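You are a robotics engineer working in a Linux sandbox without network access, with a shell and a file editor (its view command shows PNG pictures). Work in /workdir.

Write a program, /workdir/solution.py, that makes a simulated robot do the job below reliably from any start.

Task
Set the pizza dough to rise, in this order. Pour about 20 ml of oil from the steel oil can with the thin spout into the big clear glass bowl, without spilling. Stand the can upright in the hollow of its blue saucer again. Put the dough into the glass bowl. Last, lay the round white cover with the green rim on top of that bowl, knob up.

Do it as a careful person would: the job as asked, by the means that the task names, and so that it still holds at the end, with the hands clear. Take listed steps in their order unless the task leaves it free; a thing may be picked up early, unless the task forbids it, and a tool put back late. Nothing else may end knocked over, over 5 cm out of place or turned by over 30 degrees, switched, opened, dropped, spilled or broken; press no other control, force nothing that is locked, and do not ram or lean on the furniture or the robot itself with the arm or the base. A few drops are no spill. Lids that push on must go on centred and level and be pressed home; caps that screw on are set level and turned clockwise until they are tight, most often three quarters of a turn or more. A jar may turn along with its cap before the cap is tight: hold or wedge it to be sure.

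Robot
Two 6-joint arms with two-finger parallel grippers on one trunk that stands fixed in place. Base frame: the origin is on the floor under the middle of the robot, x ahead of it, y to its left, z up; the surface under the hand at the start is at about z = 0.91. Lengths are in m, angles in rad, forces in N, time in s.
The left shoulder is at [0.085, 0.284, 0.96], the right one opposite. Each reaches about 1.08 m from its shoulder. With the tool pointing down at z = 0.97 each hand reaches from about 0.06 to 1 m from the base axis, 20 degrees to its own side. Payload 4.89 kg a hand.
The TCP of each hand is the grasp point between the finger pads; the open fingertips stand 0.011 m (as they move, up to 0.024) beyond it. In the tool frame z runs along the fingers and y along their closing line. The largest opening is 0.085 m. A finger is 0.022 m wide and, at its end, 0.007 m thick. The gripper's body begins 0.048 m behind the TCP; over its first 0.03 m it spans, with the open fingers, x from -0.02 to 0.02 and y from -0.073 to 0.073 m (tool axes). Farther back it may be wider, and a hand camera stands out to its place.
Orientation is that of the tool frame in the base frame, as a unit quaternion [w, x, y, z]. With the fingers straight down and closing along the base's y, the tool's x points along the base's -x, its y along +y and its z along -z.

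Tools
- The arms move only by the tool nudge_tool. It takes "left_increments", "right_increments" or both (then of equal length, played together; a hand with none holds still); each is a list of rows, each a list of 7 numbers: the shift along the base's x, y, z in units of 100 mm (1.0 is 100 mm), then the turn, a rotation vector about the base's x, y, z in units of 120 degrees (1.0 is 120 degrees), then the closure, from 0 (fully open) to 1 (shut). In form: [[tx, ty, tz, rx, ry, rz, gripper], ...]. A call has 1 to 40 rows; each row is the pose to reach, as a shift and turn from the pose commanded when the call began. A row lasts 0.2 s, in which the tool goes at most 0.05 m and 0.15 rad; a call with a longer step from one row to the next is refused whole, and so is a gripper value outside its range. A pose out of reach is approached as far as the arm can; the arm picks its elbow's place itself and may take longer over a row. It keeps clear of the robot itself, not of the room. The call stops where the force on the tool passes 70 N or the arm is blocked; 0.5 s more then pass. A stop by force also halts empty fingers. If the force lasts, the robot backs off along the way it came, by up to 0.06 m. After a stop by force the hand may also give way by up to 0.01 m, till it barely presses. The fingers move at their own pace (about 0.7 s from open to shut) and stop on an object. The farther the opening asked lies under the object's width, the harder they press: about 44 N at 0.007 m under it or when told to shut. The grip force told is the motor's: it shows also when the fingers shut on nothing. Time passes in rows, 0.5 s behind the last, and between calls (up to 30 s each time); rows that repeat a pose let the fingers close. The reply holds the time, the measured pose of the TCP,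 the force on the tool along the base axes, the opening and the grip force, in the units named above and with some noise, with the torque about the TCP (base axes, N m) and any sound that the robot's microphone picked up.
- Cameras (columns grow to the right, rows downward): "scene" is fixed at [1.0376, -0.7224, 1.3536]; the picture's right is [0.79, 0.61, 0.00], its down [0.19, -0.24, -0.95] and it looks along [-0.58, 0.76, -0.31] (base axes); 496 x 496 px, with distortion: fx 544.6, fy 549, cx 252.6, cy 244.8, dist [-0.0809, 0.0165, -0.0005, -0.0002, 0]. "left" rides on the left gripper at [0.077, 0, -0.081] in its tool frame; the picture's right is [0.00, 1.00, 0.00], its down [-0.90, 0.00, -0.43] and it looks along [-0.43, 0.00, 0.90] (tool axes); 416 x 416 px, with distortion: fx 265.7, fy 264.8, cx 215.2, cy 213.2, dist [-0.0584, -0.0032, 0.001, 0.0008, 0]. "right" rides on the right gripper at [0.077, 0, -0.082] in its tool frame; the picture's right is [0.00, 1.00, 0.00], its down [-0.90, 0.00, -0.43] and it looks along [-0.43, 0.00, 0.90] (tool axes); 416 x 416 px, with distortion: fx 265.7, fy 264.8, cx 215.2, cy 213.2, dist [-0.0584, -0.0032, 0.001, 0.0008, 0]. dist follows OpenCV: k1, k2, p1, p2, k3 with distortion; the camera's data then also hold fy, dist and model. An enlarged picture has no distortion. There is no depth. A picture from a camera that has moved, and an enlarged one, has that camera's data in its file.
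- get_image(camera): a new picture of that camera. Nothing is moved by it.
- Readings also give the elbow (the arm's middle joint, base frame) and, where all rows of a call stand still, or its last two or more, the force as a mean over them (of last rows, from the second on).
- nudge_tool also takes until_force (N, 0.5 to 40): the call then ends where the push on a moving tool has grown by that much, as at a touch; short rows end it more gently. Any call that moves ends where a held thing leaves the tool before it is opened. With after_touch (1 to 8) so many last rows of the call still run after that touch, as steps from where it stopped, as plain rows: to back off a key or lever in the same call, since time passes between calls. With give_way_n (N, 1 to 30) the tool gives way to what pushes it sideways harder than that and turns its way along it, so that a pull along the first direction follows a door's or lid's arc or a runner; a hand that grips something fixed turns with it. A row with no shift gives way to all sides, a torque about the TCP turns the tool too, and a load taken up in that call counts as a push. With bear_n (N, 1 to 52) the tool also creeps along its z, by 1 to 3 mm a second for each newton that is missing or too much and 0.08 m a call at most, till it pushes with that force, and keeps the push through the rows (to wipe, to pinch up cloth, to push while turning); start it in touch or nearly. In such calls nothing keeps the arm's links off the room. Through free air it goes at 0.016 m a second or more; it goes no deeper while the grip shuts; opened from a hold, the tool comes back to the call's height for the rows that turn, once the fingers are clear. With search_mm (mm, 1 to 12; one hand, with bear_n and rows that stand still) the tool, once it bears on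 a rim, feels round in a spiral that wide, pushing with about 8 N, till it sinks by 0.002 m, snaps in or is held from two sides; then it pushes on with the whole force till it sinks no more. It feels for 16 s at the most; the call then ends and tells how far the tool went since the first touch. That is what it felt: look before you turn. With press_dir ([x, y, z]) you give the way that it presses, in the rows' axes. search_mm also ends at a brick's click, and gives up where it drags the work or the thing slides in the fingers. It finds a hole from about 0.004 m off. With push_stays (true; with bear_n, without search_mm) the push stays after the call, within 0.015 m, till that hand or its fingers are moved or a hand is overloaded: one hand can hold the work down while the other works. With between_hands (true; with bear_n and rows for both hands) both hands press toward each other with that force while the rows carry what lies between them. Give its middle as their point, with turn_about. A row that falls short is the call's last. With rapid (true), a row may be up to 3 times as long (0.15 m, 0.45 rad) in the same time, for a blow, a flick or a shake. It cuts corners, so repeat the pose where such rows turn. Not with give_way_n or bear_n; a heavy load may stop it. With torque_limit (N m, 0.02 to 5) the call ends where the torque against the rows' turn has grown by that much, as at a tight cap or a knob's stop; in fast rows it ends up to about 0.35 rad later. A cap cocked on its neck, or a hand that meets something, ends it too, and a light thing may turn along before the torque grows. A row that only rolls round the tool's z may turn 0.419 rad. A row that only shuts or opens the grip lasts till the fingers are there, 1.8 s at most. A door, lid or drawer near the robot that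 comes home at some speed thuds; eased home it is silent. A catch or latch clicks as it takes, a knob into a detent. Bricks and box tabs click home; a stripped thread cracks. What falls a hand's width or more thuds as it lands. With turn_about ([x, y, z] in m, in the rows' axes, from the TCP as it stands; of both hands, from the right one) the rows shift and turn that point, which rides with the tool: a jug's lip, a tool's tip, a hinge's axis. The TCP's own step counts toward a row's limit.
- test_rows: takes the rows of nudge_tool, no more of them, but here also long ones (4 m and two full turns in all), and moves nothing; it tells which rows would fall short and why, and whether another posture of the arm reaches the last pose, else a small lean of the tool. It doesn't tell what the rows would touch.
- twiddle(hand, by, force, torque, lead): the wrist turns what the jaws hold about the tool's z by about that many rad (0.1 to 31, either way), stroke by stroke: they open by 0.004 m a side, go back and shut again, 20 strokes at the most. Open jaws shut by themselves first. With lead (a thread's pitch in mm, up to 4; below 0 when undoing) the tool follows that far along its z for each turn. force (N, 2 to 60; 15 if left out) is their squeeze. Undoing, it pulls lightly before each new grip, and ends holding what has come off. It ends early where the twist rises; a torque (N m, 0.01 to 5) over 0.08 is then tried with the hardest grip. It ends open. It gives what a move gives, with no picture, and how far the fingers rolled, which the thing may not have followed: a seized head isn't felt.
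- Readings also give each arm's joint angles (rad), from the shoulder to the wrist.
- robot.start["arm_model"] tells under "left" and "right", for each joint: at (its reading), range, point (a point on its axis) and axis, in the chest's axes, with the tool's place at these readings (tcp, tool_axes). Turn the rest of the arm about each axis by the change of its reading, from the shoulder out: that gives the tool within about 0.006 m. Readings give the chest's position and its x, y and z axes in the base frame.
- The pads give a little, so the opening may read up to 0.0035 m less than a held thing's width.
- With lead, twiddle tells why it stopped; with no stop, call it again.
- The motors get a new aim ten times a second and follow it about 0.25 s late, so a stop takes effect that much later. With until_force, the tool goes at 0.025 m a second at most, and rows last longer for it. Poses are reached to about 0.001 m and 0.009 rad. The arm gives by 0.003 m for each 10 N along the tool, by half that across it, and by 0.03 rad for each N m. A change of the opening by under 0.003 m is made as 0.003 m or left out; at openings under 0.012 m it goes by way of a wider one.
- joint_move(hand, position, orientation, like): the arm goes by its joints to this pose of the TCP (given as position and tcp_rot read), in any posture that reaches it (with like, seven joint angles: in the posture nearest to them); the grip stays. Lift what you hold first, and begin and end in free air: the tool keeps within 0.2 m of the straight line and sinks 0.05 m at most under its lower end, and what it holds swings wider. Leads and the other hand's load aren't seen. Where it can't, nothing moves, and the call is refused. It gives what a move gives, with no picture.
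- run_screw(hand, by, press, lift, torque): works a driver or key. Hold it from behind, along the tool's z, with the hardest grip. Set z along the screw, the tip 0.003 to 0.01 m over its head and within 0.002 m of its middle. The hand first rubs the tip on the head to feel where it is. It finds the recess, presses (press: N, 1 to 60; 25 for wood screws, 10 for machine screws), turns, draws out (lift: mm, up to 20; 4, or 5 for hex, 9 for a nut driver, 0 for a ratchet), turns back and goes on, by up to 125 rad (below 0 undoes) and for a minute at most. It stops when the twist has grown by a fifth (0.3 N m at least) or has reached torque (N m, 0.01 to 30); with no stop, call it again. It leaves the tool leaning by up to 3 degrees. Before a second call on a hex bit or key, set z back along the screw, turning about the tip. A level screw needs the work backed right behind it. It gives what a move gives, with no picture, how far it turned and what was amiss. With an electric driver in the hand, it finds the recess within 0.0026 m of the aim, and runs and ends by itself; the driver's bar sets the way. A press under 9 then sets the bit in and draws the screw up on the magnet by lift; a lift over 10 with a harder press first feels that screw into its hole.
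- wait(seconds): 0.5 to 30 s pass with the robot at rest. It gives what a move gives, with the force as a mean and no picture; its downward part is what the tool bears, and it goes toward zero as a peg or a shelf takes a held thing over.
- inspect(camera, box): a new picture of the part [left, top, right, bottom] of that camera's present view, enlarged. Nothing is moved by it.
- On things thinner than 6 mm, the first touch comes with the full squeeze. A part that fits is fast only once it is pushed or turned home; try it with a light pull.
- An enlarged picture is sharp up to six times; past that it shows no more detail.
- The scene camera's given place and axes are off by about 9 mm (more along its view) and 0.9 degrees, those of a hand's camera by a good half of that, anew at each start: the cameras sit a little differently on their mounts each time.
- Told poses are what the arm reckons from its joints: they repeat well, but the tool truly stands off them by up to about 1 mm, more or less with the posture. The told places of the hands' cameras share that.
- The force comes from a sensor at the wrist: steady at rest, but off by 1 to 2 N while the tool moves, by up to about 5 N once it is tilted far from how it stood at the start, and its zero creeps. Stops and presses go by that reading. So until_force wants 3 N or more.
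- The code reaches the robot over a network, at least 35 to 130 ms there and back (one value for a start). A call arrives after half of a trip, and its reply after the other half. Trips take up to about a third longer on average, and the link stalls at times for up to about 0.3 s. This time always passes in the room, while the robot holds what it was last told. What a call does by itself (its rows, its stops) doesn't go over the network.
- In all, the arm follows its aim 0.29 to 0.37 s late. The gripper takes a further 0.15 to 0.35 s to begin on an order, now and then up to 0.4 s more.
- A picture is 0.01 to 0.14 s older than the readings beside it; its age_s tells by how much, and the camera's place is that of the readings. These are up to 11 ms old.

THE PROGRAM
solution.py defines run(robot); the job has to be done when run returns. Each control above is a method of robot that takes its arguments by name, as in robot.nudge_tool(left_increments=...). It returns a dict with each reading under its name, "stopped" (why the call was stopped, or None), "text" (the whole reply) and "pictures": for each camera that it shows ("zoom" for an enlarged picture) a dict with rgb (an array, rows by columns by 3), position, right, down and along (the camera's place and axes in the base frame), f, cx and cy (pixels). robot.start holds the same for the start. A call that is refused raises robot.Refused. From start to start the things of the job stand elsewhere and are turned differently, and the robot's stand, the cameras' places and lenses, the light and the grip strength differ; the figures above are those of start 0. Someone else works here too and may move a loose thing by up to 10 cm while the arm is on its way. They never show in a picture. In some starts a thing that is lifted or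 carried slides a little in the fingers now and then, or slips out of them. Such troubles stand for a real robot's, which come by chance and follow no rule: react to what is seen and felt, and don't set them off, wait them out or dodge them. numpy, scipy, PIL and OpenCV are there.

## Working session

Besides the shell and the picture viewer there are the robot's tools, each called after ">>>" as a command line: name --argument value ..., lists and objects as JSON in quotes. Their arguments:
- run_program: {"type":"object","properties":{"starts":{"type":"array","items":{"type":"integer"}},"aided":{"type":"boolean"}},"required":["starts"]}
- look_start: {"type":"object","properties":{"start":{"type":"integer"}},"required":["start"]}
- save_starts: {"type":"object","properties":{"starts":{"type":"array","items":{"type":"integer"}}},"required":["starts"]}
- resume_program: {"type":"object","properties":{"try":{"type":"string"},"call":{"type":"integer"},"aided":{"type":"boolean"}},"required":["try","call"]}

Start 0 reads:
clock: 0.0
left_position: [0.4354, 0.3526, 1.2712]
left_tcp_rot: [0.0, 0.0, 1.0, 0.0]
left_ft_force: [0.0, 0.0, 0.0]
left_wrist_torque: [0.0, 0.0, 0.0]
left_grip_width: 0.0851
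left_finger_force: 0.1
left_joint angles: [-0.182, -0.258, 0.0, 1.457, 1.201, 1.571, -0.182]
left_elbow: [-0.0449, 0.3938, 1.3712]
right_position: [0.3849, -0.0477, 1.262]
right_tcp_rot: [0.0, 0.0, 1.0, 0.0]
right_ft_force: [0.0, 0.0, 0.0]
right_wrist_torque: [0.0, 0.0, 0.0]
right_grip_width: 0.0851
right_finger_force: 0.0
right_joint angles: [0.579, 0.005, 0.0, 1.257, 1.262, 1.571, 0.578]
right_elbow: [0.0577, -0.4131, 1.385]
chest position: [0.0001, -0.0, 0.9601]
chest axes: [[1.0, -0.0002, 0.0], [0.0002, 1.0, 0.0], [0.0, 0.0, 1.0]]
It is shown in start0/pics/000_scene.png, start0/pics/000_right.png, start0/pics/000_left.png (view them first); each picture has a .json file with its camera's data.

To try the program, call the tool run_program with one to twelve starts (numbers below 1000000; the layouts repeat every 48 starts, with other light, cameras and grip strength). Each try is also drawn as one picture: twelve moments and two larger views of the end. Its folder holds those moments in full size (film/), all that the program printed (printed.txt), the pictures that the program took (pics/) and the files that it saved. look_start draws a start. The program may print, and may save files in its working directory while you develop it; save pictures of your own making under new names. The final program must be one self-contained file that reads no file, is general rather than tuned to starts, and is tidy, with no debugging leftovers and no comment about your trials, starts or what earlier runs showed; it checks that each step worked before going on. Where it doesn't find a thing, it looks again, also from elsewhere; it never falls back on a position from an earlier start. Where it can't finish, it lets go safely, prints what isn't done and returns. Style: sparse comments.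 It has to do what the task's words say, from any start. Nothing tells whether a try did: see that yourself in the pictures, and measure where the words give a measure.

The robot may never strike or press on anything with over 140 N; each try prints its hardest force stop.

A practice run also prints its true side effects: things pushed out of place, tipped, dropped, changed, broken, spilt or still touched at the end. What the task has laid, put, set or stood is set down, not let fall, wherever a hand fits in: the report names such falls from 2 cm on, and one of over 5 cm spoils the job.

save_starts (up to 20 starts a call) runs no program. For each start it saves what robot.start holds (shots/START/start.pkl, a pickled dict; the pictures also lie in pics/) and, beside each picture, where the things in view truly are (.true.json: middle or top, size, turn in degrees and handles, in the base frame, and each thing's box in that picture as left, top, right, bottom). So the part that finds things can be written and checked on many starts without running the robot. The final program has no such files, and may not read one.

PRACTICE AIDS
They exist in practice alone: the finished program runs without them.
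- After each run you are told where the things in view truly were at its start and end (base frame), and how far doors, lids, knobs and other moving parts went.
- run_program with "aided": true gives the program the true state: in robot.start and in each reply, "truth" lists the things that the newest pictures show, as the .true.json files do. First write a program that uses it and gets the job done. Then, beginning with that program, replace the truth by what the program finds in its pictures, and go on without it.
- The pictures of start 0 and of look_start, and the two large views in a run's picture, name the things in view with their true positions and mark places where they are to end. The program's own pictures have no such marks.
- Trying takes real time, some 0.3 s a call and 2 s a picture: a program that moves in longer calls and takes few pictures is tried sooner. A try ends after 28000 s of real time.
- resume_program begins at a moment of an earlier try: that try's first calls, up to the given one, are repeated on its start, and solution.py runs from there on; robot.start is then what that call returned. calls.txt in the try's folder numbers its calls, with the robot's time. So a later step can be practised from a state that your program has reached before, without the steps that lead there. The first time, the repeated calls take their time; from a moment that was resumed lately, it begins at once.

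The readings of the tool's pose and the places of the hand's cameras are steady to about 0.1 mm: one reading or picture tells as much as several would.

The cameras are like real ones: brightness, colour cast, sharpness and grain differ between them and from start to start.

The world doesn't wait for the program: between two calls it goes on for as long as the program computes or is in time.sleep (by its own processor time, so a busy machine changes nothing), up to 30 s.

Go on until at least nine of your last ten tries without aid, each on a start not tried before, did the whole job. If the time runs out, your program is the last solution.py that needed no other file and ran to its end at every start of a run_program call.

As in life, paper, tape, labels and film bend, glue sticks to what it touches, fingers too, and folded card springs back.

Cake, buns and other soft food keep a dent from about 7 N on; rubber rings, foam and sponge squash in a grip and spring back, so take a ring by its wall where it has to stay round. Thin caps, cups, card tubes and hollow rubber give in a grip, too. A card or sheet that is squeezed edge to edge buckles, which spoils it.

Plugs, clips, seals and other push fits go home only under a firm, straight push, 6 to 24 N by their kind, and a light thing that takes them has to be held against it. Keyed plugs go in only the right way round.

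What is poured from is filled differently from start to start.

```bash
cd /workdir && ls -laR . | head -50 && cat start0/pics/*.json; nproc; free -g; python3 -c "import cv2, scipy, numpy; print(cv2.__version__, scipy.__version__, numpy.__version__)"; pip list 2>/dev/null
```

```text
.:
total 16
drwxr-xr-x  4 agent agent 4096 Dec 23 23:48 .
drwxr-xr-x 22 root  root  4096 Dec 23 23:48 ..
drwxr-xr-x  2 agent agent 4096 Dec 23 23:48 pics
drwxr-xr-x  3 agent agent 4096 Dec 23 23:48 start0

./pics:
total 8
drwxr-xr-x 2 agent agent 4096 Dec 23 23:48 .
drwxr-xr-x 4 agent agent 4096 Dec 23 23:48 ..

./start0:
total 12
drwxr-xr-x 3 agent agent 4096 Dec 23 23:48 .
drwxr-xr-x 4 agent agent 4096 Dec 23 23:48 ..
drwxr-xr-x 2 agent agent 4096 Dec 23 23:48 pics

./start0/pics:
total 876
drwxr-xr-x 2 agent agent   4096 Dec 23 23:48 .
drwxr-xr-x 3 agent agent   4096 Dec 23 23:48 ..
-rw-r--r-- 1 agent agent    274 Jan  1  1970 000_left.json
-rw-r--r-- 1 agent agent 270605 Jan  1  1970 000_left.png
-rw-r--r-- 1 agent agent    276 Jan  1  1970 000_right.json
-rw-r--r-- 1 agent agent 250704 Jan  1  1970 000_right.png
-rw-r--r-- 1 agent agent    274 Jan  1  1970 000_scene.json
-rw-r--r-- 1 agent agent 344204 Jan  1  1970 000_scene.png
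{"position": [0.3584, 0.3532, 1.3527], "right": [0.0001, 1.0, -0.0012], "down": [0.9021, 0.0004, 0.4315], "along": [0.4315, -0.0012, -0.9021], "f": 265.7, "cx": 215.2, "cy": 213.2, "fy": 264.8, "dist": [-0.0584, -0.0032, 0.001, 0.0008, 0], "model": "radial", "age_s": 0.037}{"position": [0.3079, -0.0476, 1.3436], "right": [-0.0014, 1.0, -0.0011], "down": [0.9027, 0.0017, 0.4302], "along": [0.4302, -0.0003, -0.9027], "f": 265.7, "cx": 215.2, "cy": 213.2, "fy": 264.8, "dist": [-0.0584, -0.0032, 0.001, 0.0008, 0], "model": "radial", "age_s": 0.045}{"position": [1.0376, -0.7224, 1.3536], "right": [0.794, 0.6079, 0.0], "down": [0.1861, -0.243, -0.952], "along": [-0.5787, 0.7559, -0.3061], "f": 544.6, "cx": 252.6, "cy": 244.8, "fy": 549.0, "dist": [-0.0809, 0.0165, -0.0005, -0.0002, 0], "model": "radial", "age_s": 0.02}2
               total        used        free      shared  buff/cache   available
Mem:               3           0           3           0           0           3
Swap:              0           0           0
4.12.0 1.16.1 2.3.5
```

View /workdir/start0/pics/000_scene.png

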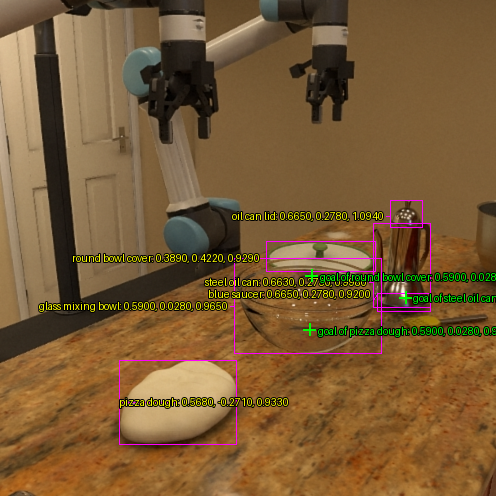

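View /workdir/start0/pics/000_right.png

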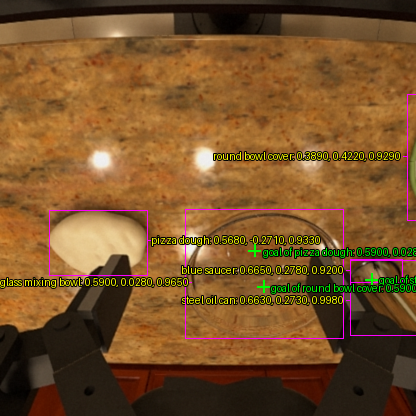

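View /workdir/start0/pics/000_left.png

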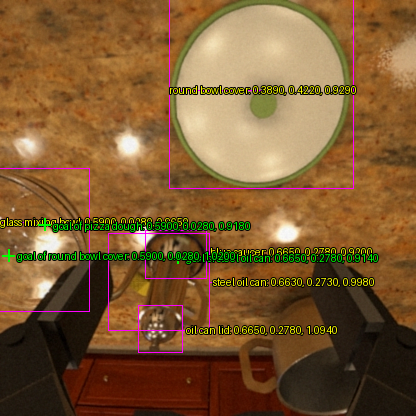

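>>> save_starts --starts '[0,1,2,3,4,5,6,7,8,9,10,11,12,13,14,15,16,17,18,19]'

```text
shots/0: start.pkl, pics/000_scene.true.json, pics/000_right.true.json, pics/000_left.true.json
shots/1: start.pkl, pics/000_scene.true.json, pics/000_right.true.json, pics/000_left.true.json
shots/2: start.pkl, pics/000_scene.true.json, pics/000_right.true.json, pics/000_left.true.json
shots/3: start.pkl, pics/000_scene.true.json, pics/000_right.true.json, pics/000_left.true.json
shots/4: start.pkl, pics/000_scene.true.json, pics/000_right.true.json, pics/000_left.true.json
shots/5: start.pkl, pics/000_scene.true.json, pics/000_right.true.json, pics/000_left.true.json
shots/6: start.pkl, pics/000_scene.true.json, pics/000_right.true.json, pics/000_left.true.json
shots/7: start.pkl, pics/000_scene.true.json, pics/000_right.true.json, pics/000_left.true.json
shots/8: start.pkl, pics/000_scene.true.json, pics/000_right.true.json, pics/000_left.true.json
shots/9: start.pkl, pics/000_scene.true.json, pics/000_right.true.json, pics/000_left.true.json
shots/10: start.pkl, pics/000_scene.true.json, pics/000_right.true.json, pics/000_left.true.json
shots/11: start.pkl, pics/000_scene.true.json, pics/000_right.true.json, pics/000_left.true.json
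shots/12: start.pkl, pics/000_scene.true.json, pics/000_right.true.json, pics/000_left.true.json
shots/13: start.pkl, pics/000_scene.true.json, pics/000_right.true.json, pics/000_left.true.json
shots/14: start.pkl, pics/000_scene.true.json, pics/000_right.true.json, pics/000_left.true.json
shots/15: start.pkl, pics/000_scene.true.json, pics/000_right.true.json, pics/000_left.true.json
shots/16: start.pkl, pics/000_scene.true.json, pics/000_right.true.json, pics/000_left.true.json
shots/17: start.pkl, pics/000_scene.true.json, pics/000_right.true.json, pics/000_left.true.json
shots/18: start.pkl, pics/000_scene.true.json, pics/000_right.true.json, pics/000_left.true.json
shots/19: start.pkl, pics/000_scene.true.json, pics/000_right.true.json, pics/000_left.true.json
```

```bash
cd /workdir && ls -R shots | head -30; cat shots/0/pics/*.true.json
```

```text
shots:
0
1
10
11
12
13
14
15
16
17
18
19
2
3
4
5
6
7
8
9

shots/0:
pics
start.pkl

shots/0/pics:
000_left.json
000_left.png
000_left.true.json
{"time_s": 0.0, "things": [{"name": "steel oil can", "centre": [0.663, 0.273, 0.998], "size": [0.151, 0.104, 0.169], "yaw": -114.0, "tilt": 0, "foot_top_z": [0.914, 1.083], "box": [108, 233, 209, 330]}, {"name": "glass mixing bowl", "centre": [0.59, 0.028, 0.965], "size": [0.25, 0.25, 0.111], "yaw": -3.0, "tilt": 0, "foot_top_z": [0.91, 1.021], "box": [-15, 168, 89, 311]}, {"name": "saucer", "top": [0.665, 0.278, 0.914], "size": [0.068, 0.068], "yaw": -90.0}, {"name": "pizza dough", "centre": [0.568, -0.271, 0.933], "corners": [[0.62, -0.213, 0.933], [0.537, -0.188, 0.934], [0.52, -0.328, 0.932], [0.589, -0.356, 0.925]], "top_z": 0.961}, {"name": "round bowl cover", "centre": [0.389, 0.422, 0.929], "size": [0.281, 0.279, 0.041], "yaw": -81.0, "tilt": 0, "foot_top_z": [0.908, 0.949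], "box": [169, -3, 353, 188]}, {"name": "glass bowl rim", "top": [0.59, 0.028, 1.02], "size": [0.04, 0.04], "yaw": -3.0}, {"name": "oil can lid", "centre": [0.665, 0.278, 1.094], "handles": [[0.665, 0.278, 1.122]], "moves": "turns", "axis": [-0.91, 0.41, 0.0], "pivot": [0.679, 0.309, 1.083], "now": -0.0, "shut_open": [0.0, 105.0], "box": [138, 305, 182, 352]}, {"name": "blue saucer", "centre": [0.665, 0.278, 0.92], "size": [0.119, 0.119, 0.02], "yaw": -90.0, "tilt": 0, "foot_top_z": [0.91, 0.93], "box": [145, 230, 206, 278]}]}{"time_s": 0.0, "things": [{"name": "steel oil can", "centre": [0.663, 0.273, 0.998], "size": [0.151, 0.104, 0.169], "yaw": -114.0, "tilt": 0, "foot_top_z": [0.914, 1.083], "box": [350, 260, 433, 335]}, {"name": "glass mixing bowl", "centre": [0.59, 0.028, 0.965], "size": [0.25, 0.25, 0.111], "yaw": -3.0, "tilt": 0, "foot_top_z": [0.91, 1.021], "box": [185, 209, 343, 338]}, {"name": "saucer", "top": [0.665, 0.278, 0.914], "size": [0.068, 0.068], "yaw": -90.0}, {"name": "pizza dough", "centre": [0.568, -0.271, 0.933], "corners": [[0.62, -0.213, 0.933], [0.537, -0.188, 0.934], [0.52, -0.328, 0.932], [0.589, -0.356, 0.925]], "top_z": 0.961, "box": [49, 210, 147, 275]}, {"name": "round bowl cover", "centre": [0.389, 0.422, 0.929], "size": [0.281, 0.279, 0.041], "yaw": -81.0, "tilt": 0, "foot_top_z": [0.908, 0.949], "box": [407, 94, 447, 220]}, {"name": "glass bowl rim", "top": [0.59, 0.028, 1.02], "size": [0.04, 0.04], "yaw": -3.0}, {"name": "oil can lid", "centre": [0.665, 0.278, 1.094], "handles": [[0.665, 0.278, 1.122]], "moves": "turns", "axis": [-0.91, 0.41, 0.0], "pivot": [0.679, 0.309, 1.083], "now": -0.0, "shut_open": [0.0, 105.0]}, {"name": "blue saucer", "centre": [0.665, 0.278, 0.92], "size": [0.119, 0.119, 0.02], "yaw": -90.0, "tilt": 0, "foot_top_z":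 [0.91, 0.93], "box": [350, 259, 402, 282]}]}{"time_s": 0.0, "things": [{"name": "steel oil can", "centre": [0.663, 0.273, 0.998], "size": [0.151, 0.104, 0.169], "yaw": -114.0, "tilt": 0, "foot_top_z": [0.914, 1.083], "box": [373, 223, 430, 307]}, {"name": "glass mixing bowl", "centre": [0.59, 0.028, 0.965], "size": [0.25, 0.25, 0.111], "yaw": -3.0, "tilt": 0, "foot_top_z": [0.91, 1.021], "box": [234, 258, 381, 353]}, {"name": "saucer", "top": [0.665, 0.278, 0.914], "size": [0.068, 0.068], "yaw": -90.0}, {"name": "pizza dough", "centre": [0.568, -0.271, 0.933], "corners": [[0.62, -0.213, 0.933], [0.537, -0.188, 0.934], [0.52, -0.328, 0.932], [0.589, -0.356, 0.925]], "top_z": 0.961, "box": [119, 360, 236, 444]}, {"name": "round bowl cover", "centre": [0.389, 0.422, 0.929], "size": [0.281, 0.279, 0.041], "yaw": -81.0, "tilt": 0, "foot_top_z": [0.908, 0.949], "box": [266, 241, 375, 271]}, {"name": "glass bowl rim", "top": [0.59, 0.028, 1.02], "size": [0.04, 0.04], "yaw": -3.0}, {"name": "oil can lid", "centre": [0.665, 0.278, 1.094], "handles": [[0.665, 0.278, 1.122]], "moves": "turns", "axis": [-0.91, 0.41, 0.0], "pivot": [0.679, 0.309, 1.083], "now": -0.0, "shut_open": [0.0, 105.0], "box": [390, 200, 422, 227]}, {"name": "blue saucer", "centre": [0.665, 0.278, 0.92], "size": [0.119, 0.119, 0.02], "yaw": -90.0, "tilt": 0, "foot_top_z": [0.91, 0.93], "box": [377, 293, 430, 311]}]}
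```

```bash
cd /workdir && mkdir -p dev && cat > dev/tab.py <<'E'
import json,glob,sys,pickle,numpy as np
def truth(s):
    d={}
    for f in glob.glob(f'/workdir/shots/{s}/pics/*.true.json'):
        for t in json.load(open(f))['things']: d.setdefault(t['name'],t)
    return d
if __name__=='__main__':
  for s in sorted(int(x.split('/')[-1]) for x in glob.glob('/workdir/shots/*')):
    d=truth(s)
    st=pickle.load(open(f'/workdir/shots/{s}/start.pkl','rb'))
    print('==',s, 'scene',st['pictures']['scene']['position'],'L',st['left_position'],'R',st['right_position'], st['chest position'])
    for k in sorted(d):
        t=d[k]
        if k in('saucer','glass bowl rim'):continue
        print('  ',k,{a:b for a,b in t.items() if a not in('name','box','moves','shut_open','tilt','now','handles')})
E
python3 dev/tab.py | head -80; python3 -c "
import pickle
d=pickle.load(open('shots/0/start.pkl','rb'))
for k,v in d.items():
    if k!='pictures': print(k,v)
print({k:(v if k!='rgb' else v.shape) for k,v in d['pictures']['left'].items()})
"
```

```text
== 0 scene [ 1.0376 -0.7224  1.3536] L [0.4354, 0.3526, 1.2712] R [0.3849, -0.0477, 1.262] [0.0001, -0.0, 0.9601]
   blue saucer {'centre': [0.665, 0.278, 0.92], 'size': [0.119, 0.119, 0.02], 'yaw': -90.0, 'foot_top_z': [0.91, 0.93]}
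   glass mixing bowl {'centre': [0.59, 0.028, 0.965], 'size': [0.25, 0.25, 0.111], 'yaw': -3.0, 'foot_top_z': [0.91, 1.021]}
   oil can lid {'centre': [0.665, 0.278, 1.094], 'axis': [-0.91, 0.41, 0.0], 'pivot': [0.679, 0.309, 1.083]}
   pizza dough {'centre': [0.568, -0.271, 0.933], 'corners': [[0.62, -0.213, 0.933], [0.537, -0.188, 0.934], [0.52, -0.328, 0.932], [0.589, -0.356, 0.925]], 'top_z': 0.961}
   round bowl cover {'centre': [0.389, 0.422, 0.929], 'size': [0.281, 0.279, 0.041], 'yaw': -81.0, 'foot_top_z': [0.908, 0.949]}
   steel oil can {'centre': [0.663, 0.273, 0.998], 'size': [0.151, 0.104, 0.169], 'yaw': -114.0, 'foot_top_z': [0.914, 1.083]}
== 1 scene [ 0.9628 -0.7864  1.4605] L [0.3634, 0.1365, 1.3165] R [0.4389, -0.1797, 1.2308] [-0.0001, 0.0001, 0.96]
   glass mixing bowl {'centre': [0.573, -0.082, 0.965], 'size': [0.25, 0.25, 0.111], 'yaw': 174.0, 'foot_top_z': [0.91, 1.021]}
   oil can lid {'centre': [0.715, 0.228, 1.094], 'axis': [-0.91, 0.41, 0.0], 'pivot': [0.729, 0.259, 1.083]}
   pizza dough {'centre': [0.618, -0.321, 0.933], 'corners': [[0.67, -0.263, 0.933], [0.587, -0.238, 0.934], [0.57, -0.378, 0.932], [0.639, -0.405, 0.925]], 'top_z': 0.961}
   round bowl cover {'centre': [0.411, 0.279, 0.929], 'size': [0.281, 0.279, 0.041], 'yaw': 155.0, 'foot_top_z': [0.908, 0.949]}
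   steel oil can {'centre': [0.713, 0.223, 0.998], 'size': [0.151, 0.104, 0.169], 'yaw': -114.0, 'foot_top_z': [0.914, 1.083]}
== 2 scene [ 0.5456 -0.8918  1.3375] L [0.4662, 0.3105, 1.2677] R [0.3771, -0.0915, 1.2312] [0.0001, -0.0001, 0.9599]
   blue saucer {'centre': [0.665, 0.278, 0.92], 'size': [0.119, 0.119, 0.02], 'yaw': -90.0, 'foot_top_z': [0.91, 0.93]}
   glass mixing bowl {'centre': [0.439, -0.021, 0.965], 'size': [0.25, 0.25, 0.111], 'yaw': -3.0, 'foot_top_z': [0.91, 1.021]}
   oil can lid {'centre': [0.665, 0.278, 1.094], 'axis': [-0.91, 0.41, 0.0], 'pivot': [0.679, 0.309, 1.083]}
   pizza dough {'centre': [0.568, -0.271, 0.933], 'corners': [[0.62, -0.213, 0.933], [0.537, -0.188, 0.934], [0.52, -0.328, 0.932], [0.589, -0.356, 0.925]], 'top_z': 0.961}
   round bowl cover {'centre': [0.388, 0.451, 0.929], 'size': [0.281, 0.279, 0.041], 'yaw': -24.0, 'foot_top_z': [0.908, 0.949]}
   steel oil can {'centre': [0.663, 0.273, 0.998], 'size': [0.151, 0.104, 0.169], 'yaw': -114.0, 'foot_top_z': [0.914, 1.083]}
== 3 scene [ 1.6536 -0.6848  1.423 ] L [0.3466, 0.1756, 1.3368] R [0.4479, -0.1564, 1.2315] [-0.0001, -0.0, 0.9599]
   glass mixing bowl {'centre': [0.738, -0.003, 0.965], 'size': [0.25, 0.25, 0.111], 'yaw': 78.0, 'foot_top_z': [0.91, 1.021]}
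   oil can lid {'centre': [0.665, 0.278, 1.094], 'axis': [-0.91, 0.41, 0.0], 'pivot': [0.679, 0.309, 1.083]}
   pizza dough {'centre': [0.568, -0.271, 0.933], 'corners': [[0.62, -0.213, 0.933], [0.537, -0.188, 0.934], [0.52, -0.328, 0.932], [0.589, -0.356, 0.925]], 'top_z': 0.961}
   round bowl cover {'centre': [0.358, 0.48, 0.929], 'size': [0.281, 0.279, 0.041], 'yaw': -112.0, 'foot_top_z': [0.908, 0.949]}
   steel oil can {'centre': [0.663, 0.273, 0.998], 'size': [0.151, 0.104, 0.169], 'yaw': -114.0, 'foot_top_z': [0.914, 1.083]}
== 4 scene [ 0.3214 -0.9251  1.4461] L [0.504, 0.2462, 1.2308] R [0.362, -0.1389, 1.2774] [-0.0, 0.0001, 0.96]
   blue saucer {'centre': [0.615, 0.228, 0.92], 'size': [0.119, 0.119, 0.02], 'yaw': -90.0, 'foot_top_z': [0.91, 0.93]}
   brush bristles {'centre': [0.683, 0.139, 0.916], 'axis': [0.76, -0.65, 0.0], 'pivot': [0.695, 0.153, 0.917]}
   glass mixing bowl {'centre': [0.708, -0.054, 0.965], 'size': [0.25, 0.25, 0.111], 'yaw': 68.0, 'foot_top_z': [0.91, 1.021]}
   oil can lid {'centre': [0.615, 0.228, 1.094], 'axis': [-0.91, 0.41, 0.0], 'pivot': [0.629, 0.259, 1.083]}
   pizza dough {'centre': [0.518, -0.321, 0.933], 'corners': [[0.57, -0.263, 0.933], [0.487, -0.238, 0.934], [0.47, -0.378, 0.932], [0.539, -0.405, 0.925]], 'top_z': 0.961}
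   round bowl cover {'centre': [0.305, 0.361, 0.929], 'size': [0.281, 0.279, 0.041], 'yaw': -88.0, 'foot_top_z': [0.908, 0.949]}
   silicone basting brush {'centre': [0.739, 0.205, 0.916], 'size': [0.136, 0.041, 0.013], 'yaw': -130.0, 'foot_top_z': [0.91, 0.923]}
   steel oil can {'centre': [0.613, 0.223, 0.998], 'size': [0.151, 0.104, 0.169], 'yaw': -114.0, 'foot_top_z': [0.914, 1.083]}
== 5 scene [ 1.5943 -0.6635  1.5189] L [0.4254, 0.3652, 1.2748] R [0.3827, -0.0647, 1.2706] [-0.0, 0.0001, 0.9599]
   blue saucer {'centre': [0.665, 0.328, 0.92], 'size': [0.119, 0.119, 0.02], 'yaw': -90.0, 'foot_top_z': [0.91, 0.93]}
   glass mixing bowl {'centre': [0.726, 0.088, 0.965], 'size': [0.25, 0.25, 0.111], 'yaw': -4.0, 'foot_top_z': [0.91, 1.021]}
   oil can lid {'centre': [0.665, 0.328, 1.094], 'axis': [-0.91, 0.41, 0.0], 'pivot': [0.679, 0.359, 1.083]}
   pizza dough {'centre': [0.568, -0.221, 0.933], 'corners': [[0.62, -0.163, 0.933], [0.537, -0.138, 0.934], [0.52, -0.278, 0.932], [0.589, -0.306, 0.925]], 'top_z': 0.961}
   round bowl cover {'centre': [0.362, 0.502, 0.929], 'size': [0.281, 0.279, 0.041], 'yaw': -172.0, 'foot_top_z': [0.908, 0.949]}
   steel oil can {'centre': [0.663, 0.323, 0.998], 'size': [0.151, 0.104, 0.169], 'yaw': -114.0, 'foot_top_z': [0.914, 1.083]}
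== 6 scene [ 0.5871 -0.8317  1.51  ] L [0.344, 0.1797, 1.3405] R [0.3732, -0.1057, 1.2814] [0.0002, -0.0, 0.96]
   glass mixing bowl {'centre': [0.478, -0.001, 0.965], 'size': [0.25, 0.25, 0.111], 'yaw': -98.0, 'foot_top_z': [0.91, 1.021]}
   oil can lid {'centre': [0.615, 0.278, 1.094], 'axis': [-0.91, 0.41, 0.0], 'pivot': [0.629, 0.309, 1.083]}
   pizza dough {'centre': [0.518, -0.271, 0.933], 'corners': [[0.57, -0.213, 0.933], [0.487, -0.188, 0.934], [0.47, -0.328, 0.932], [0.539, -0.356, 0.925]], 'top_z': 0.961}
   round bowl cover {'centre': [0.338, 0.384, 0.929], 'size': [0.281, 0.279, 0.041], 'yaw': -100.0, 'foot_top_z': [0.908, 0.949]}
   steel oil can {'centre': [0.613, 0.273, 0.998], 'size': [0.151, 0.104, 0.169], 'yaw': -114.0, 'foot_top_z': [0.914, 1.083]}
== 7 scene [ 1.2911 -0.3885  1.389 ] L [0.4849, 0.2809, 1.2308] R [0.3569, -0.1532, 1.3346] [0.0002, -0.0001, 0.96]
   blue saucer {'centre': [0.665, 0.228, 0.92], 'size': [0.119, 0.119, 0.02], 'yaw': -90.0, 'foot_top_z': [0.91, 0.93]}
   brush bristles {'centre': [0.733, 0.139, 0.916], 'axis': [0.76, -0.65, 0.0], 'pivot': [0.745, 0.153, 0.917]}
   glass mixing bowl {'centre': [0.421, -0.069, 0.965], 'size': [0.25, 0.25, 0.111], 'yaw': 84.0, 'foot_top_z': [0.91, 1.021]}
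   oil can lid {'centre': [0.665, 0.228, 1.094], 'axis': [-0.91, 0.41, 0.0], 'pivot': [0.679, 0.259, 1.083]}
   pizza dough {'centre': [0.568, -0.321, 0.933], 'corners': [[0.62, -0.263, 0.933], [0.537, -0.238, 0.934], [0.52, -0.378, 0.932], [0.589, -0.405, 0.925]], 'top_z': 0.961}
   round bowl cover {'centre': [0.407, 0.263, 0.929], 'size': [0.281, 0.279, 0.041], 'yaw': -5.0, 'foot_top_z': [0.908, 0.949]}
   silicone basting brush {'centre': [0.789, 0.205, 0.916], 'size': [0.136, 0.041, 0.013], 'yaw': -130.0, 'foot_top_z': [0.91, 0.923]}
   steel oil can {'centre': [0.663, 0.223, 0.998], 'size': [0.151, 0.104, 0.169], 'yaw': -114.0, 'foot_top_z': [0.914, 1.083]}
== 8 scene [ 1.2722 -0.5551  1.3473] L [0.4002, 0.2561, 1.288] R [0.3663, -0.1279, 1.2802] [0.0001, -0.0001, 0.9601]
   glass mixing bowl {'centre': [0.631, -0.057, 0.965], 'size': [0.25, 0.25, 0.111], 'yaw': 162.0, 'foot_top_z': [0.91, 1.021]}
   oil can lid {'centre': [0.665, 0.228, 1.094], 'axis': [-0.91, 0.41, 0.0], 'pivot': [0.679, 0.259, 1.083]}
   pizza dough {'centre': [0.568, -0.321, 0.933], 'corners': [[0.62, -0.263, 0.933], [0.537, -0.238, 0.934], [0.52, -0.378, 0.932], [0.589, -0.405, 0.925]], 'top_z': 0.961}
   round bowl cover {'centre': [0.398, 0.362, 0.929], 'size': [0.281, 0.279, 0.041], 'yaw': 92.0, 'foot_top_z': [0.908, 0.949]}
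   steel oil can {'centre': [0.663, 0.223, 0.998], 'size': [0.151, 0.104, 0.169], 'yaw': -114.0, 'foot_top_z': [0.914, 1.083]}
== 9 scene [ 0.3816 -0.8739  1.3633] L [0.3205, 0.2184, 1.3334] R [0.3642, -0.1341, 1.291] [-0.0001, 0.0001, 0.9597]
   glass mixing bowl {'centre': [0.716, 0.025, 0.965], 'size': [0.25, 0.25, 0.111], 'yaw': 175.0, 'foot_top_z': [0.91, 1.021]}
   oil can lid {'centre': [0.665, 0.278, 1.094], 'axis': [-0.91, 0.41, 0.0], 'pivot': [0.679, 0.309, 1.083]}
   pizza dough {'centre': [0.568, -0.271, 0.933], 'corners': [[0.62, -0.213, 0.933], [0.537, -0.188, 0.934], [0.52, -0.328, 0.932], [0.589, -0.356, 0.925]], 'top_z': 0.961}
   round bowl cover {'centre': [0.373, 0.123, 0.929], 'size': [0.281, 0.279, 0.041], 'yaw': 71.0, 'foot_top_z': [0.908, 0.949]}
   steel oil can {'centre': [0.663, 0.273, 0.998], 'size': [0.151, 0.104, 0.169], 'yaw': -114.0, 'foot_top_z': [0.914, 1.083]}
== 10 scene [ 0.7796 -1.1906  1.503 ] L [0.3286, 0.2067, 1.3146] R [0.3819, -0.0669, 1.2315] [-0.0001, -0.0, 0.9599]
   glass mixing bowl {'centre': [0.547, 0.03, 0.965], 'size': [0.25, 0.25, 0.111], 'yaw': -93.0, 'foot_top_z': [0.91, 1.021]}
   pizza dough {'centre': [0.618, -0.271, 0.933], 'corners': [[0.67, -0.213, 0.933], [0.587, -0.188, 0.934], [0.57, -0.328, 0.932], [0.639, -0.356, 0.925]], 'top_z': 0.961}
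   round bowl cover {'centre': [0.437, 0.516, 0.929], 'size': [0.281, 0.279, 0.041], 'yaw': 73.0, 'foot_top_z': [0.908, 0.949]}
   steel oil can {'centre': [0.713, 0.273, 0.998], 'size': [0.151, 0.104, 0.169], 'yaw': -114.0, 'foot_top_z': [0.914, 1.083]}
== 11 scene [ 0.472  -0.8879  1.4872] L [0.3403, 0.185, 1.3391] R [0.4571, -0.1262, 1.231] [0.0, 0.0001, 0.96]
   glass mixing bowl {'centre': [0.381, -0.074, 0.965], 'size': [0.25, 0.25, 0.111], 'yaw': 169.0, 'foot_top_z': [0.91, 1.021]}
   oil can lid {'centre': [0.615, 0.228, 1.094], 'axis': [-0.91, 0.41, 0.0], 'pivot': [0.629, 0.259, 1.083]}
   pizza dough {'centre': [0.518, -0.321, 0.933], 'corners': [[0.57, -0.263, 0.933], [0.487, -0.238, 0.934], [0.47, -0.378, 0.932], [0.539, -0.406, 0.925]], 'top_z': 0.961}
   round bowl cover {'centre': [0.31, 0.424, 0.929], 'size': [0.281, 0.279, 0.041], 'yaw': 101.0, 'foot_top_z': [0.908, 0.949]}
   steel oil can {'centre': [0.613, 0.223, 0.998], 'size': [0.151, 0.104, 0.169], 'yaw': -114.0, 'foot_top_z': [0.914, 1.083]}
stopped None
text clock: 0.0
left_position: [0.4354, 0.3526, 1.2712]
left_tcp_rot: [0.0, 0.0, 1.0, 0.0]
left_ft_force: [0.0, 0.0, 0.0]
left_wrist_torque: [0.0, 0.0, 0.0]
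left_grip_width: 0.0851
left_finger_force: 0.1
left_joint angles: [-0.182, -0.258, 0.0, 1.457, 1.201, 1.571, -0.182]
left_elbow: [-0.0449, 0.3938, 1.3712]
right_position: [0.3849, -0.0477, 1.262]
right_tcp_rot: [0.0, 0.0, 1.0, 0.0]
right_ft_force: [0.0, 0.0, 0.0]
right_wrist_torque: [0.0, 0.0, 0.0]
right_grip_width: 0.0851
right_finger_force: 0.0
right_joint angles: [0.579, 0.005, 0.0, 1.257, 1.262, 1.571, 0.578]
right_elbow: [0.0577, -0.4131, 1.385]
chest position: [0.0001, -0.0, 0.9601]
chest axes: [[1.0, -0.0002, 0.0], [0.0002, 1.0, 0.0], [0.0, 0.0, 1.0]]
clock 0.0
left_position [0.4354, 0.3526, 1.2712]
left_tcp_rot [0.0, 0.0, 1.0, 0.0]
left_ft_force [0.0, 0.0, 0.0]
left_wrist_torque [0.0, 0.0, 0.0]
left_grip_width 0.0851
left_finger_force 0.1
left_joint angles [-0.182, -0.258, 0.0, 1.457, 1.201, 1.571, -0.182]
left_elbow [-0.0449, 0.3938, 1.3712]
right_position [0.3849, -0.0477, 1.262]
right_tcp_rot [0.0, 0.0, 1.0, 0.0]
right_ft_force [0.0, 0.0, 0.0]
right_wrist_torque [0.0, 0.0, 0.0]
right_grip_width 0.0851
right_finger_force 0.0
right_joint angles [0.579, 0.005, 0.0, 1.257, 1.262, 1.571, 0.578]
right_elbow [0.0577, -0.4131, 1.385]
chest position [0.0001, -0.0, 0.9601]
chest axes [[1.0, -0.0002, 0.0], [0.0002, 1.0, 0.0], [0.0, 0.0, 1.0]]
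arm_model {'left': {'at': [-0.18186, -0.25796, 0.0, 1.45752, 1.20026, 1.5708, -0.18239], 'range': [[-2.96706, 2.96706], [-1.65806, 1.95477], [0.0, 0.0], [0.03491, 2.86234], [-1.15192, 4.76475], [-2.96706, 2.96706], [-3.05433, 3.05433]], 'point': [[0.06, 0.42, 0.0], [0.085, 0.2843, 0.0], [0.085, 0.2843, 0.0], [-0.0453, 0.3935, 0.4109], [0.3139, 0.4596, 0.5532], [0.3369, 0.3347, 0.5532], [0.4353, 0.3528, 0.4532]], 'axis': [[0.0, 0.0, -1.0], [-0.1809, 0.9835, 0.0], [0.0, 0.0, 0.0], [-0.1809, 0.9835, 0.0], [0.1809, -0.9835, 0.0], [0.9835, 0.1809, 0.0006], [-0.0006, -0.0001, 1.0]], 'slides': [False, False, False, False, False, False, False], 'tcp': [0.4354, 0.3528, 0.3112], 'tool_axes': [[-1.0, 0.0004, -0.0006], [0.0004, 1.0, 0.0001], [0.0006, 0.0001, -1.0]]}, 'right': {'at': [0.57875, 0.00576, 0.0, 1.25611, 1.26117, 1.57045, 0.5777], 'range': [[-2.96706, 2.96706], [-1.65806, 1.95477], [0.0, 0.0], [0.03491, 2.86234], [-1.15192, 4.76475], [-2.96706, 2.96706], [-3.05433, 3.05433]], 'point': [[0.06, -0.42, 0.0], [-0.0155, -0.3045, 0.0], [-0.0155, -0.3045, 0.0], [0.0582, -0.4128, 0.425], [0.3709, -0.2085, 0.5442], [0.3014, -0.1022, 0.5442], [0.385, -0.0475, 0.4441]], 'axis': [[0.0, 0.0, 1.0], [-0.547, 0.8371, 0.0], [0.0, 0.0, 0.0], [-0.547, 0.8371, 0.0], [0.547, -0.8371, 0.0], [-0.8371, -0.547, 0.0007], [-0.0008, -0.0001, -1.0]], 'slides': [False, False, False, False, False, False, False], 'tcp': [0.3849, -0.0475, 0.302], 'tool_axes': [[-1.0, -0.0011, 0.0008], [-0.0011, 1.0, -0.0001], [-0.0008, -0.0001, -1.0]]}}
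{'position': array([0.3584, 0.3532, 1.3527]), 'right': array([ 1.0e-04,  1.0e+00, -1.2e-03]), 'down': array([9.021e-01, 4.000e-04, 4.315e-01]), 'along': array([ 0.4315, -0.0012, -0.9021]), 'f': 265.7, 'cx': 215.2, 'cy': 213.2, 'fy': 264.8, 'dist': array([-0.0584, -0.0032,  0.001 ,  0.0008,  0.    ]), 'model': 'radial', 'age_s': 0.037, 'rgb': (416, 416, 3)}Exception ignored on flushing sys.stdout:
BrokenPipeError: [Errno 32] Broken pipe
```

```bash
cd /workdir && python3 -c "
import cv2,numpy as np
ims=[cv2.imread(f'shots/{s}/pics/000_scene.png') for s in range(12)]
cv2.imwrite('dev/m.png',np.vstack([np.hstack(ims[i*4:i*4+4]) for i in range(3)]))
"
```

```text
(no output)
```

View /workdir/dev/m.png

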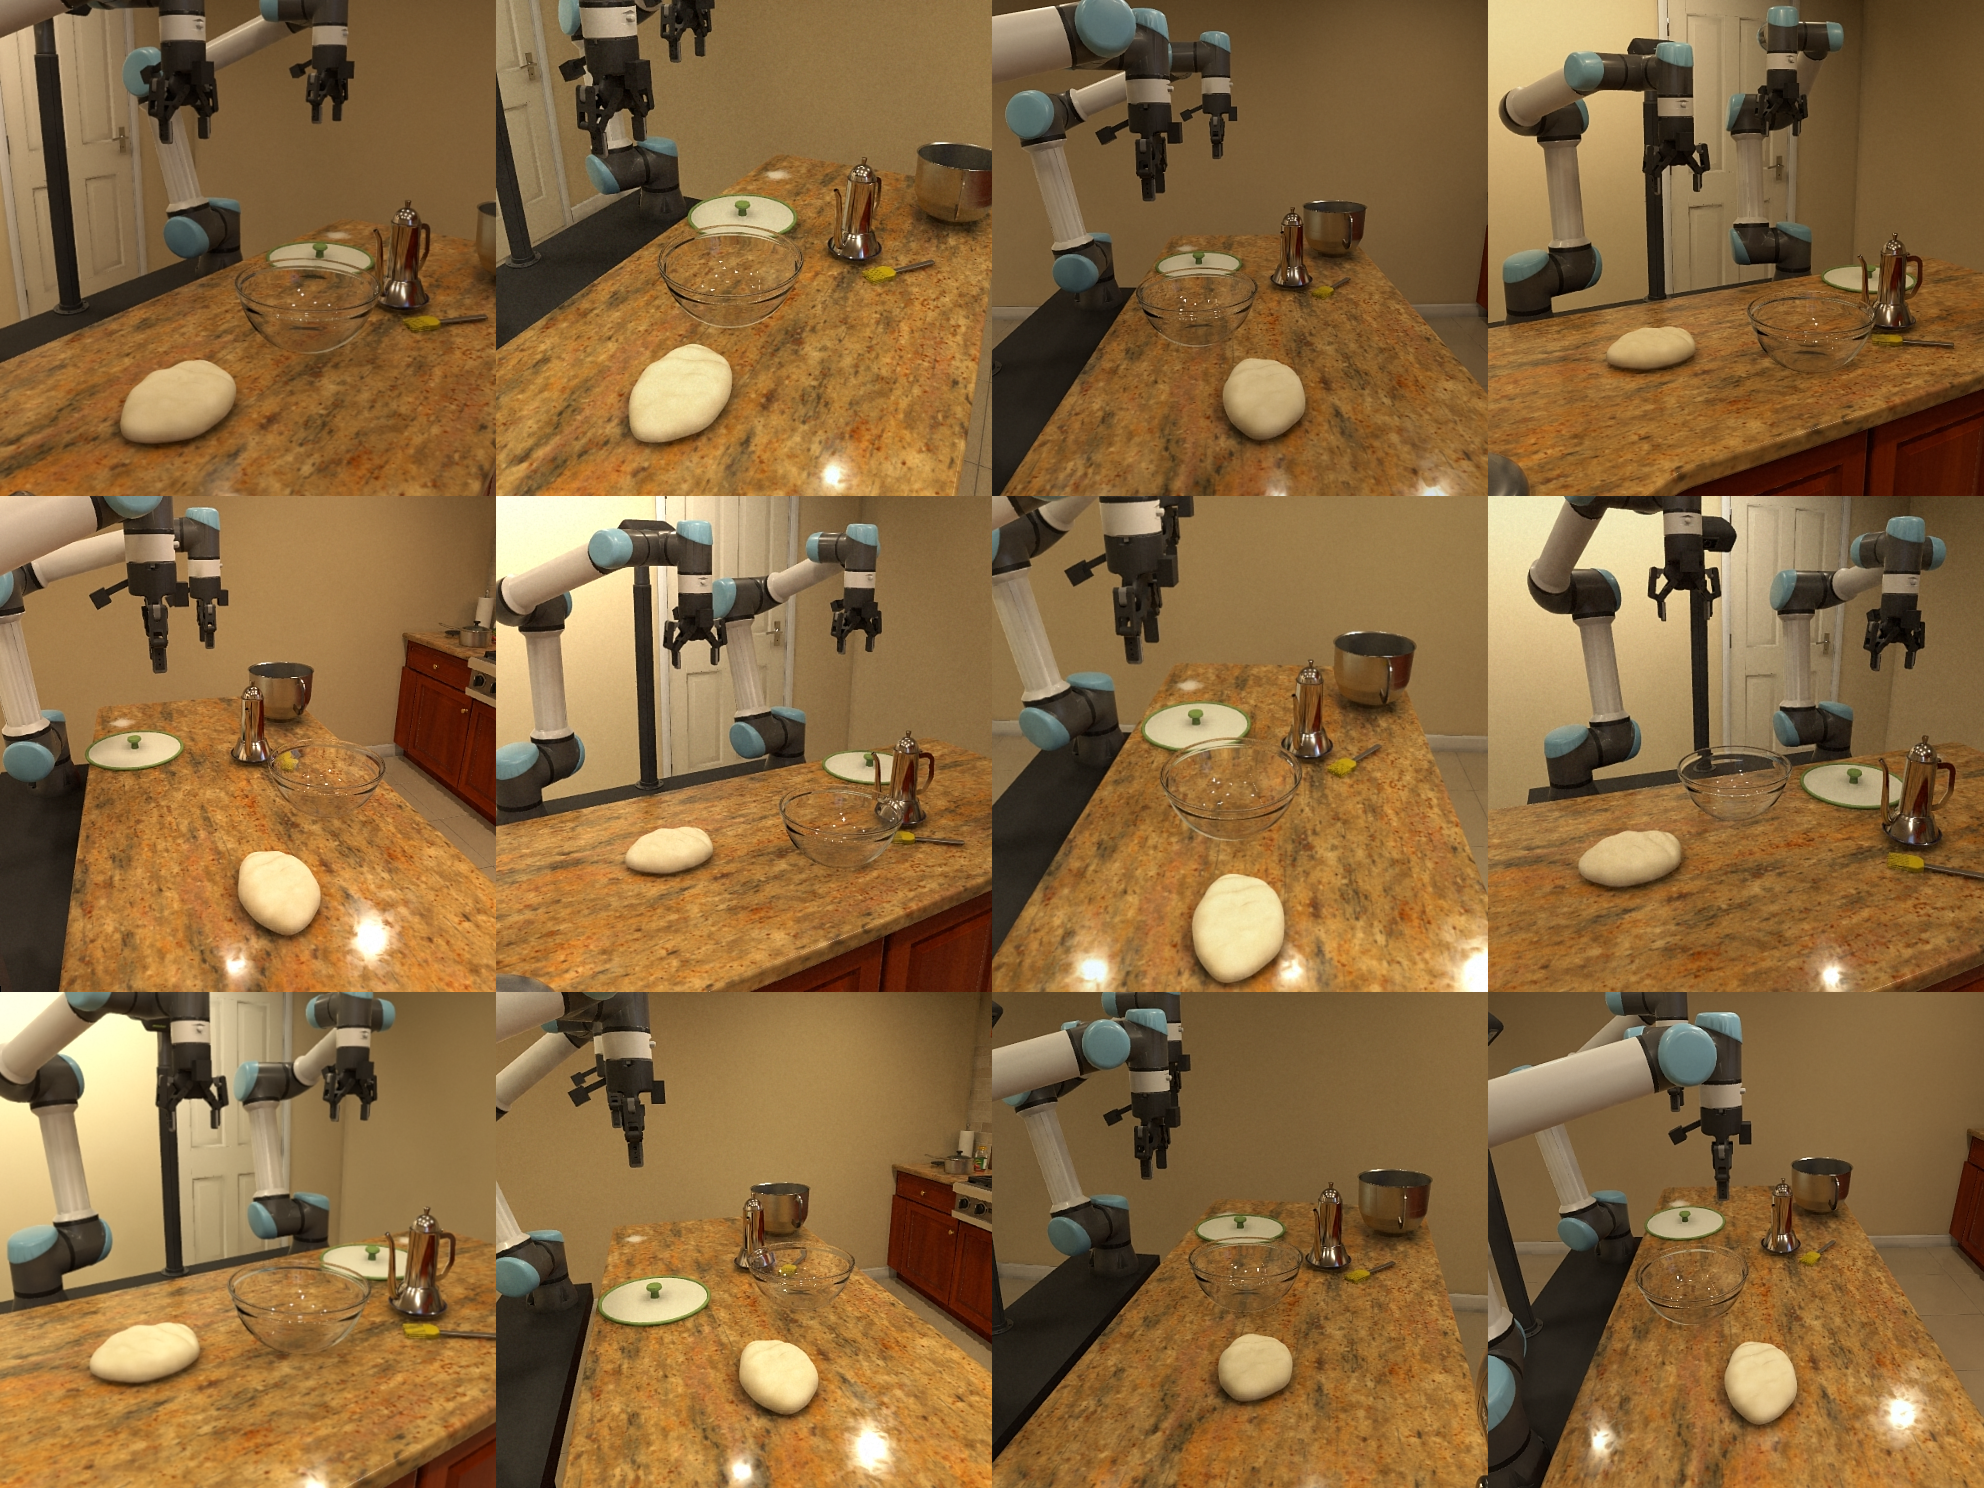

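```bash
cd /workdir && python3 -c "
import sys; sys.path.insert(0,'dev')
from tab import *
for s in range(20):
    d=truth(s)
    g=lambda k:(d[k]['centre'][:2],d[k].get('yaw')) if k in d else None
    print(s,'can',g('steel oil can'),'bowl',g('glass mixing bowl'),'cover',g('round bowl cover'),'dough',g('pizza dough'), [k for k in d if k not in ('steel oil can','glass mixing bowl','round bowl cover','pizza dough','saucer','blue saucer','oil can lid','glass bowl rim')])
"
python3 -c "
import cv2,numpy as np
ims=[cv2.imread(f'shots/{s}/pics/000_{c}.png') for s in range(1,7) for c in ('right','left')]
cv2.imwrite('dev/m.png',np.vstack([np.hstack(ims[i*4:i*4+4]) for i in range(3)]))
im=cv2.imread('shots/7/pics/000_scene.png')[220:400,340:496]
im2=cv2.imread('shots/8/pics/000_scene.png')[190:370,340:496]
cv2.imwrite('dev/m2.png',cv2.resize(np.hstack([im,im2]),None,fx=4,fy=4,interpolation=cv2.INTER_CUBIC))
"
```

```text
0 can ([0.663, 0.273], -114.0) bowl ([0.59, 0.028], -3.0) cover ([0.389, 0.422], -81.0) dough ([0.568, -0.271], None) []
1 can ([0.713, 0.223], -114.0) bowl ([0.573, -0.082], 174.0) cover ([0.411, 0.279], 155.0) dough ([0.618, -0.321], None) []
2 can ([0.663, 0.273], -114.0) bowl ([0.439, -0.021], -3.0) cover ([0.388, 0.451], -24.0) dough ([0.568, -0.271], None) []
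3 can ([0.663, 0.273], -114.0) bowl ([0.738, -0.003], 78.0) cover ([0.358, 0.48], -112.0) dough ([0.568, -0.271], None) []
4 can ([0.613, 0.223], -114.0) bowl ([0.708, -0.054], 68.0) cover ([0.305, 0.361], -88.0) dough ([0.518, -0.321], None) ['brush bristles', 'silicone basting brush']
5 can ([0.663, 0.323], -114.0) bowl ([0.726, 0.088], -4.0) cover ([0.362, 0.502], -172.0) dough ([0.568, -0.221], None) []
6 can ([0.613, 0.273], -114.0) bowl ([0.478, -0.001], -98.0) cover ([0.338, 0.384], -100.0) dough ([0.518, -0.271], None) []
7 can ([0.663, 0.223], -114.0) bowl ([0.421, -0.069], 84.0) cover ([0.407, 0.263], -5.0) dough ([0.568, -0.321], None) ['brush bristles', 'silicone basting brush']
8 can ([0.663, 0.223], -114.0) bowl ([0.631, -0.057], 162.0) cover ([0.398, 0.362], 92.0) dough ([0.568, -0.321], None) []
9 can ([0.663, 0.273], -114.0) bowl ([0.716, 0.025], 175.0) cover ([0.373, 0.123], 71.0) dough ([0.568, -0.271], None) []
10 can ([0.713, 0.273], -114.0) bowl ([0.547, 0.03], -93.0) cover ([0.437, 0.516], 73.0) dough ([0.618, -0.271], None) []
11 can ([0.613, 0.223], -114.0) bowl ([0.381, -0.074], 169.0) cover ([0.31, 0.424], 101.0) dough ([0.518, -0.321], None) []
12 can ([0.613, 0.273], -114.0) bowl ([0.734, -0.023], -171.0) cover ([0.323, 0.188], 83.0) dough ([0.518, -0.271], None) []
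13 can ([0.713, 0.223], -114.0) bowl ([0.481, -0.077], -102.0) cover ([0.439, 0.381], -19.0) dough ([0.618, -0.321], None) []
14 can ([0.663, 0.323], -114.0) bowl ([0.606, 0.022], 102.0) cover ([0.375, 0.499], -128.0) dough ([0.568, -0.221], None) []
15 can ([0.663, 0.273], -114.0) bowl ([0.71, -0.036], 5.0) cover ([0.342, 0.232], -96.0) dough ([0.568, -0.271], None) []
16 can ([0.663, 0.273], -114.0) bowl ([0.429, -0.004], 97.0) cover ([0.348, 0.389], 92.0) dough ([0.568, -0.271], None) ['brush bristles', 'silicone basting brush']
17 can ([0.663, 0.273], -114.0) bowl ([0.375, -0.004], -32.0) cover ([0.395, 0.451], -175.0) dough ([0.568, -0.271], None) []
18 can ([0.613, 0.273], -114.0) bowl ([0.443, -0.004], -2.0) cover ([0.325, 0.338], 65.0) dough ([0.518, -0.271], None) ['brush bristles']
19 can ([0.613, 0.273], -114.0) bowl ([0.421, 0.017], 79.0) cover ([0.347, 0.407], -90.0) dough ([0.518, -0.271], None) []
```

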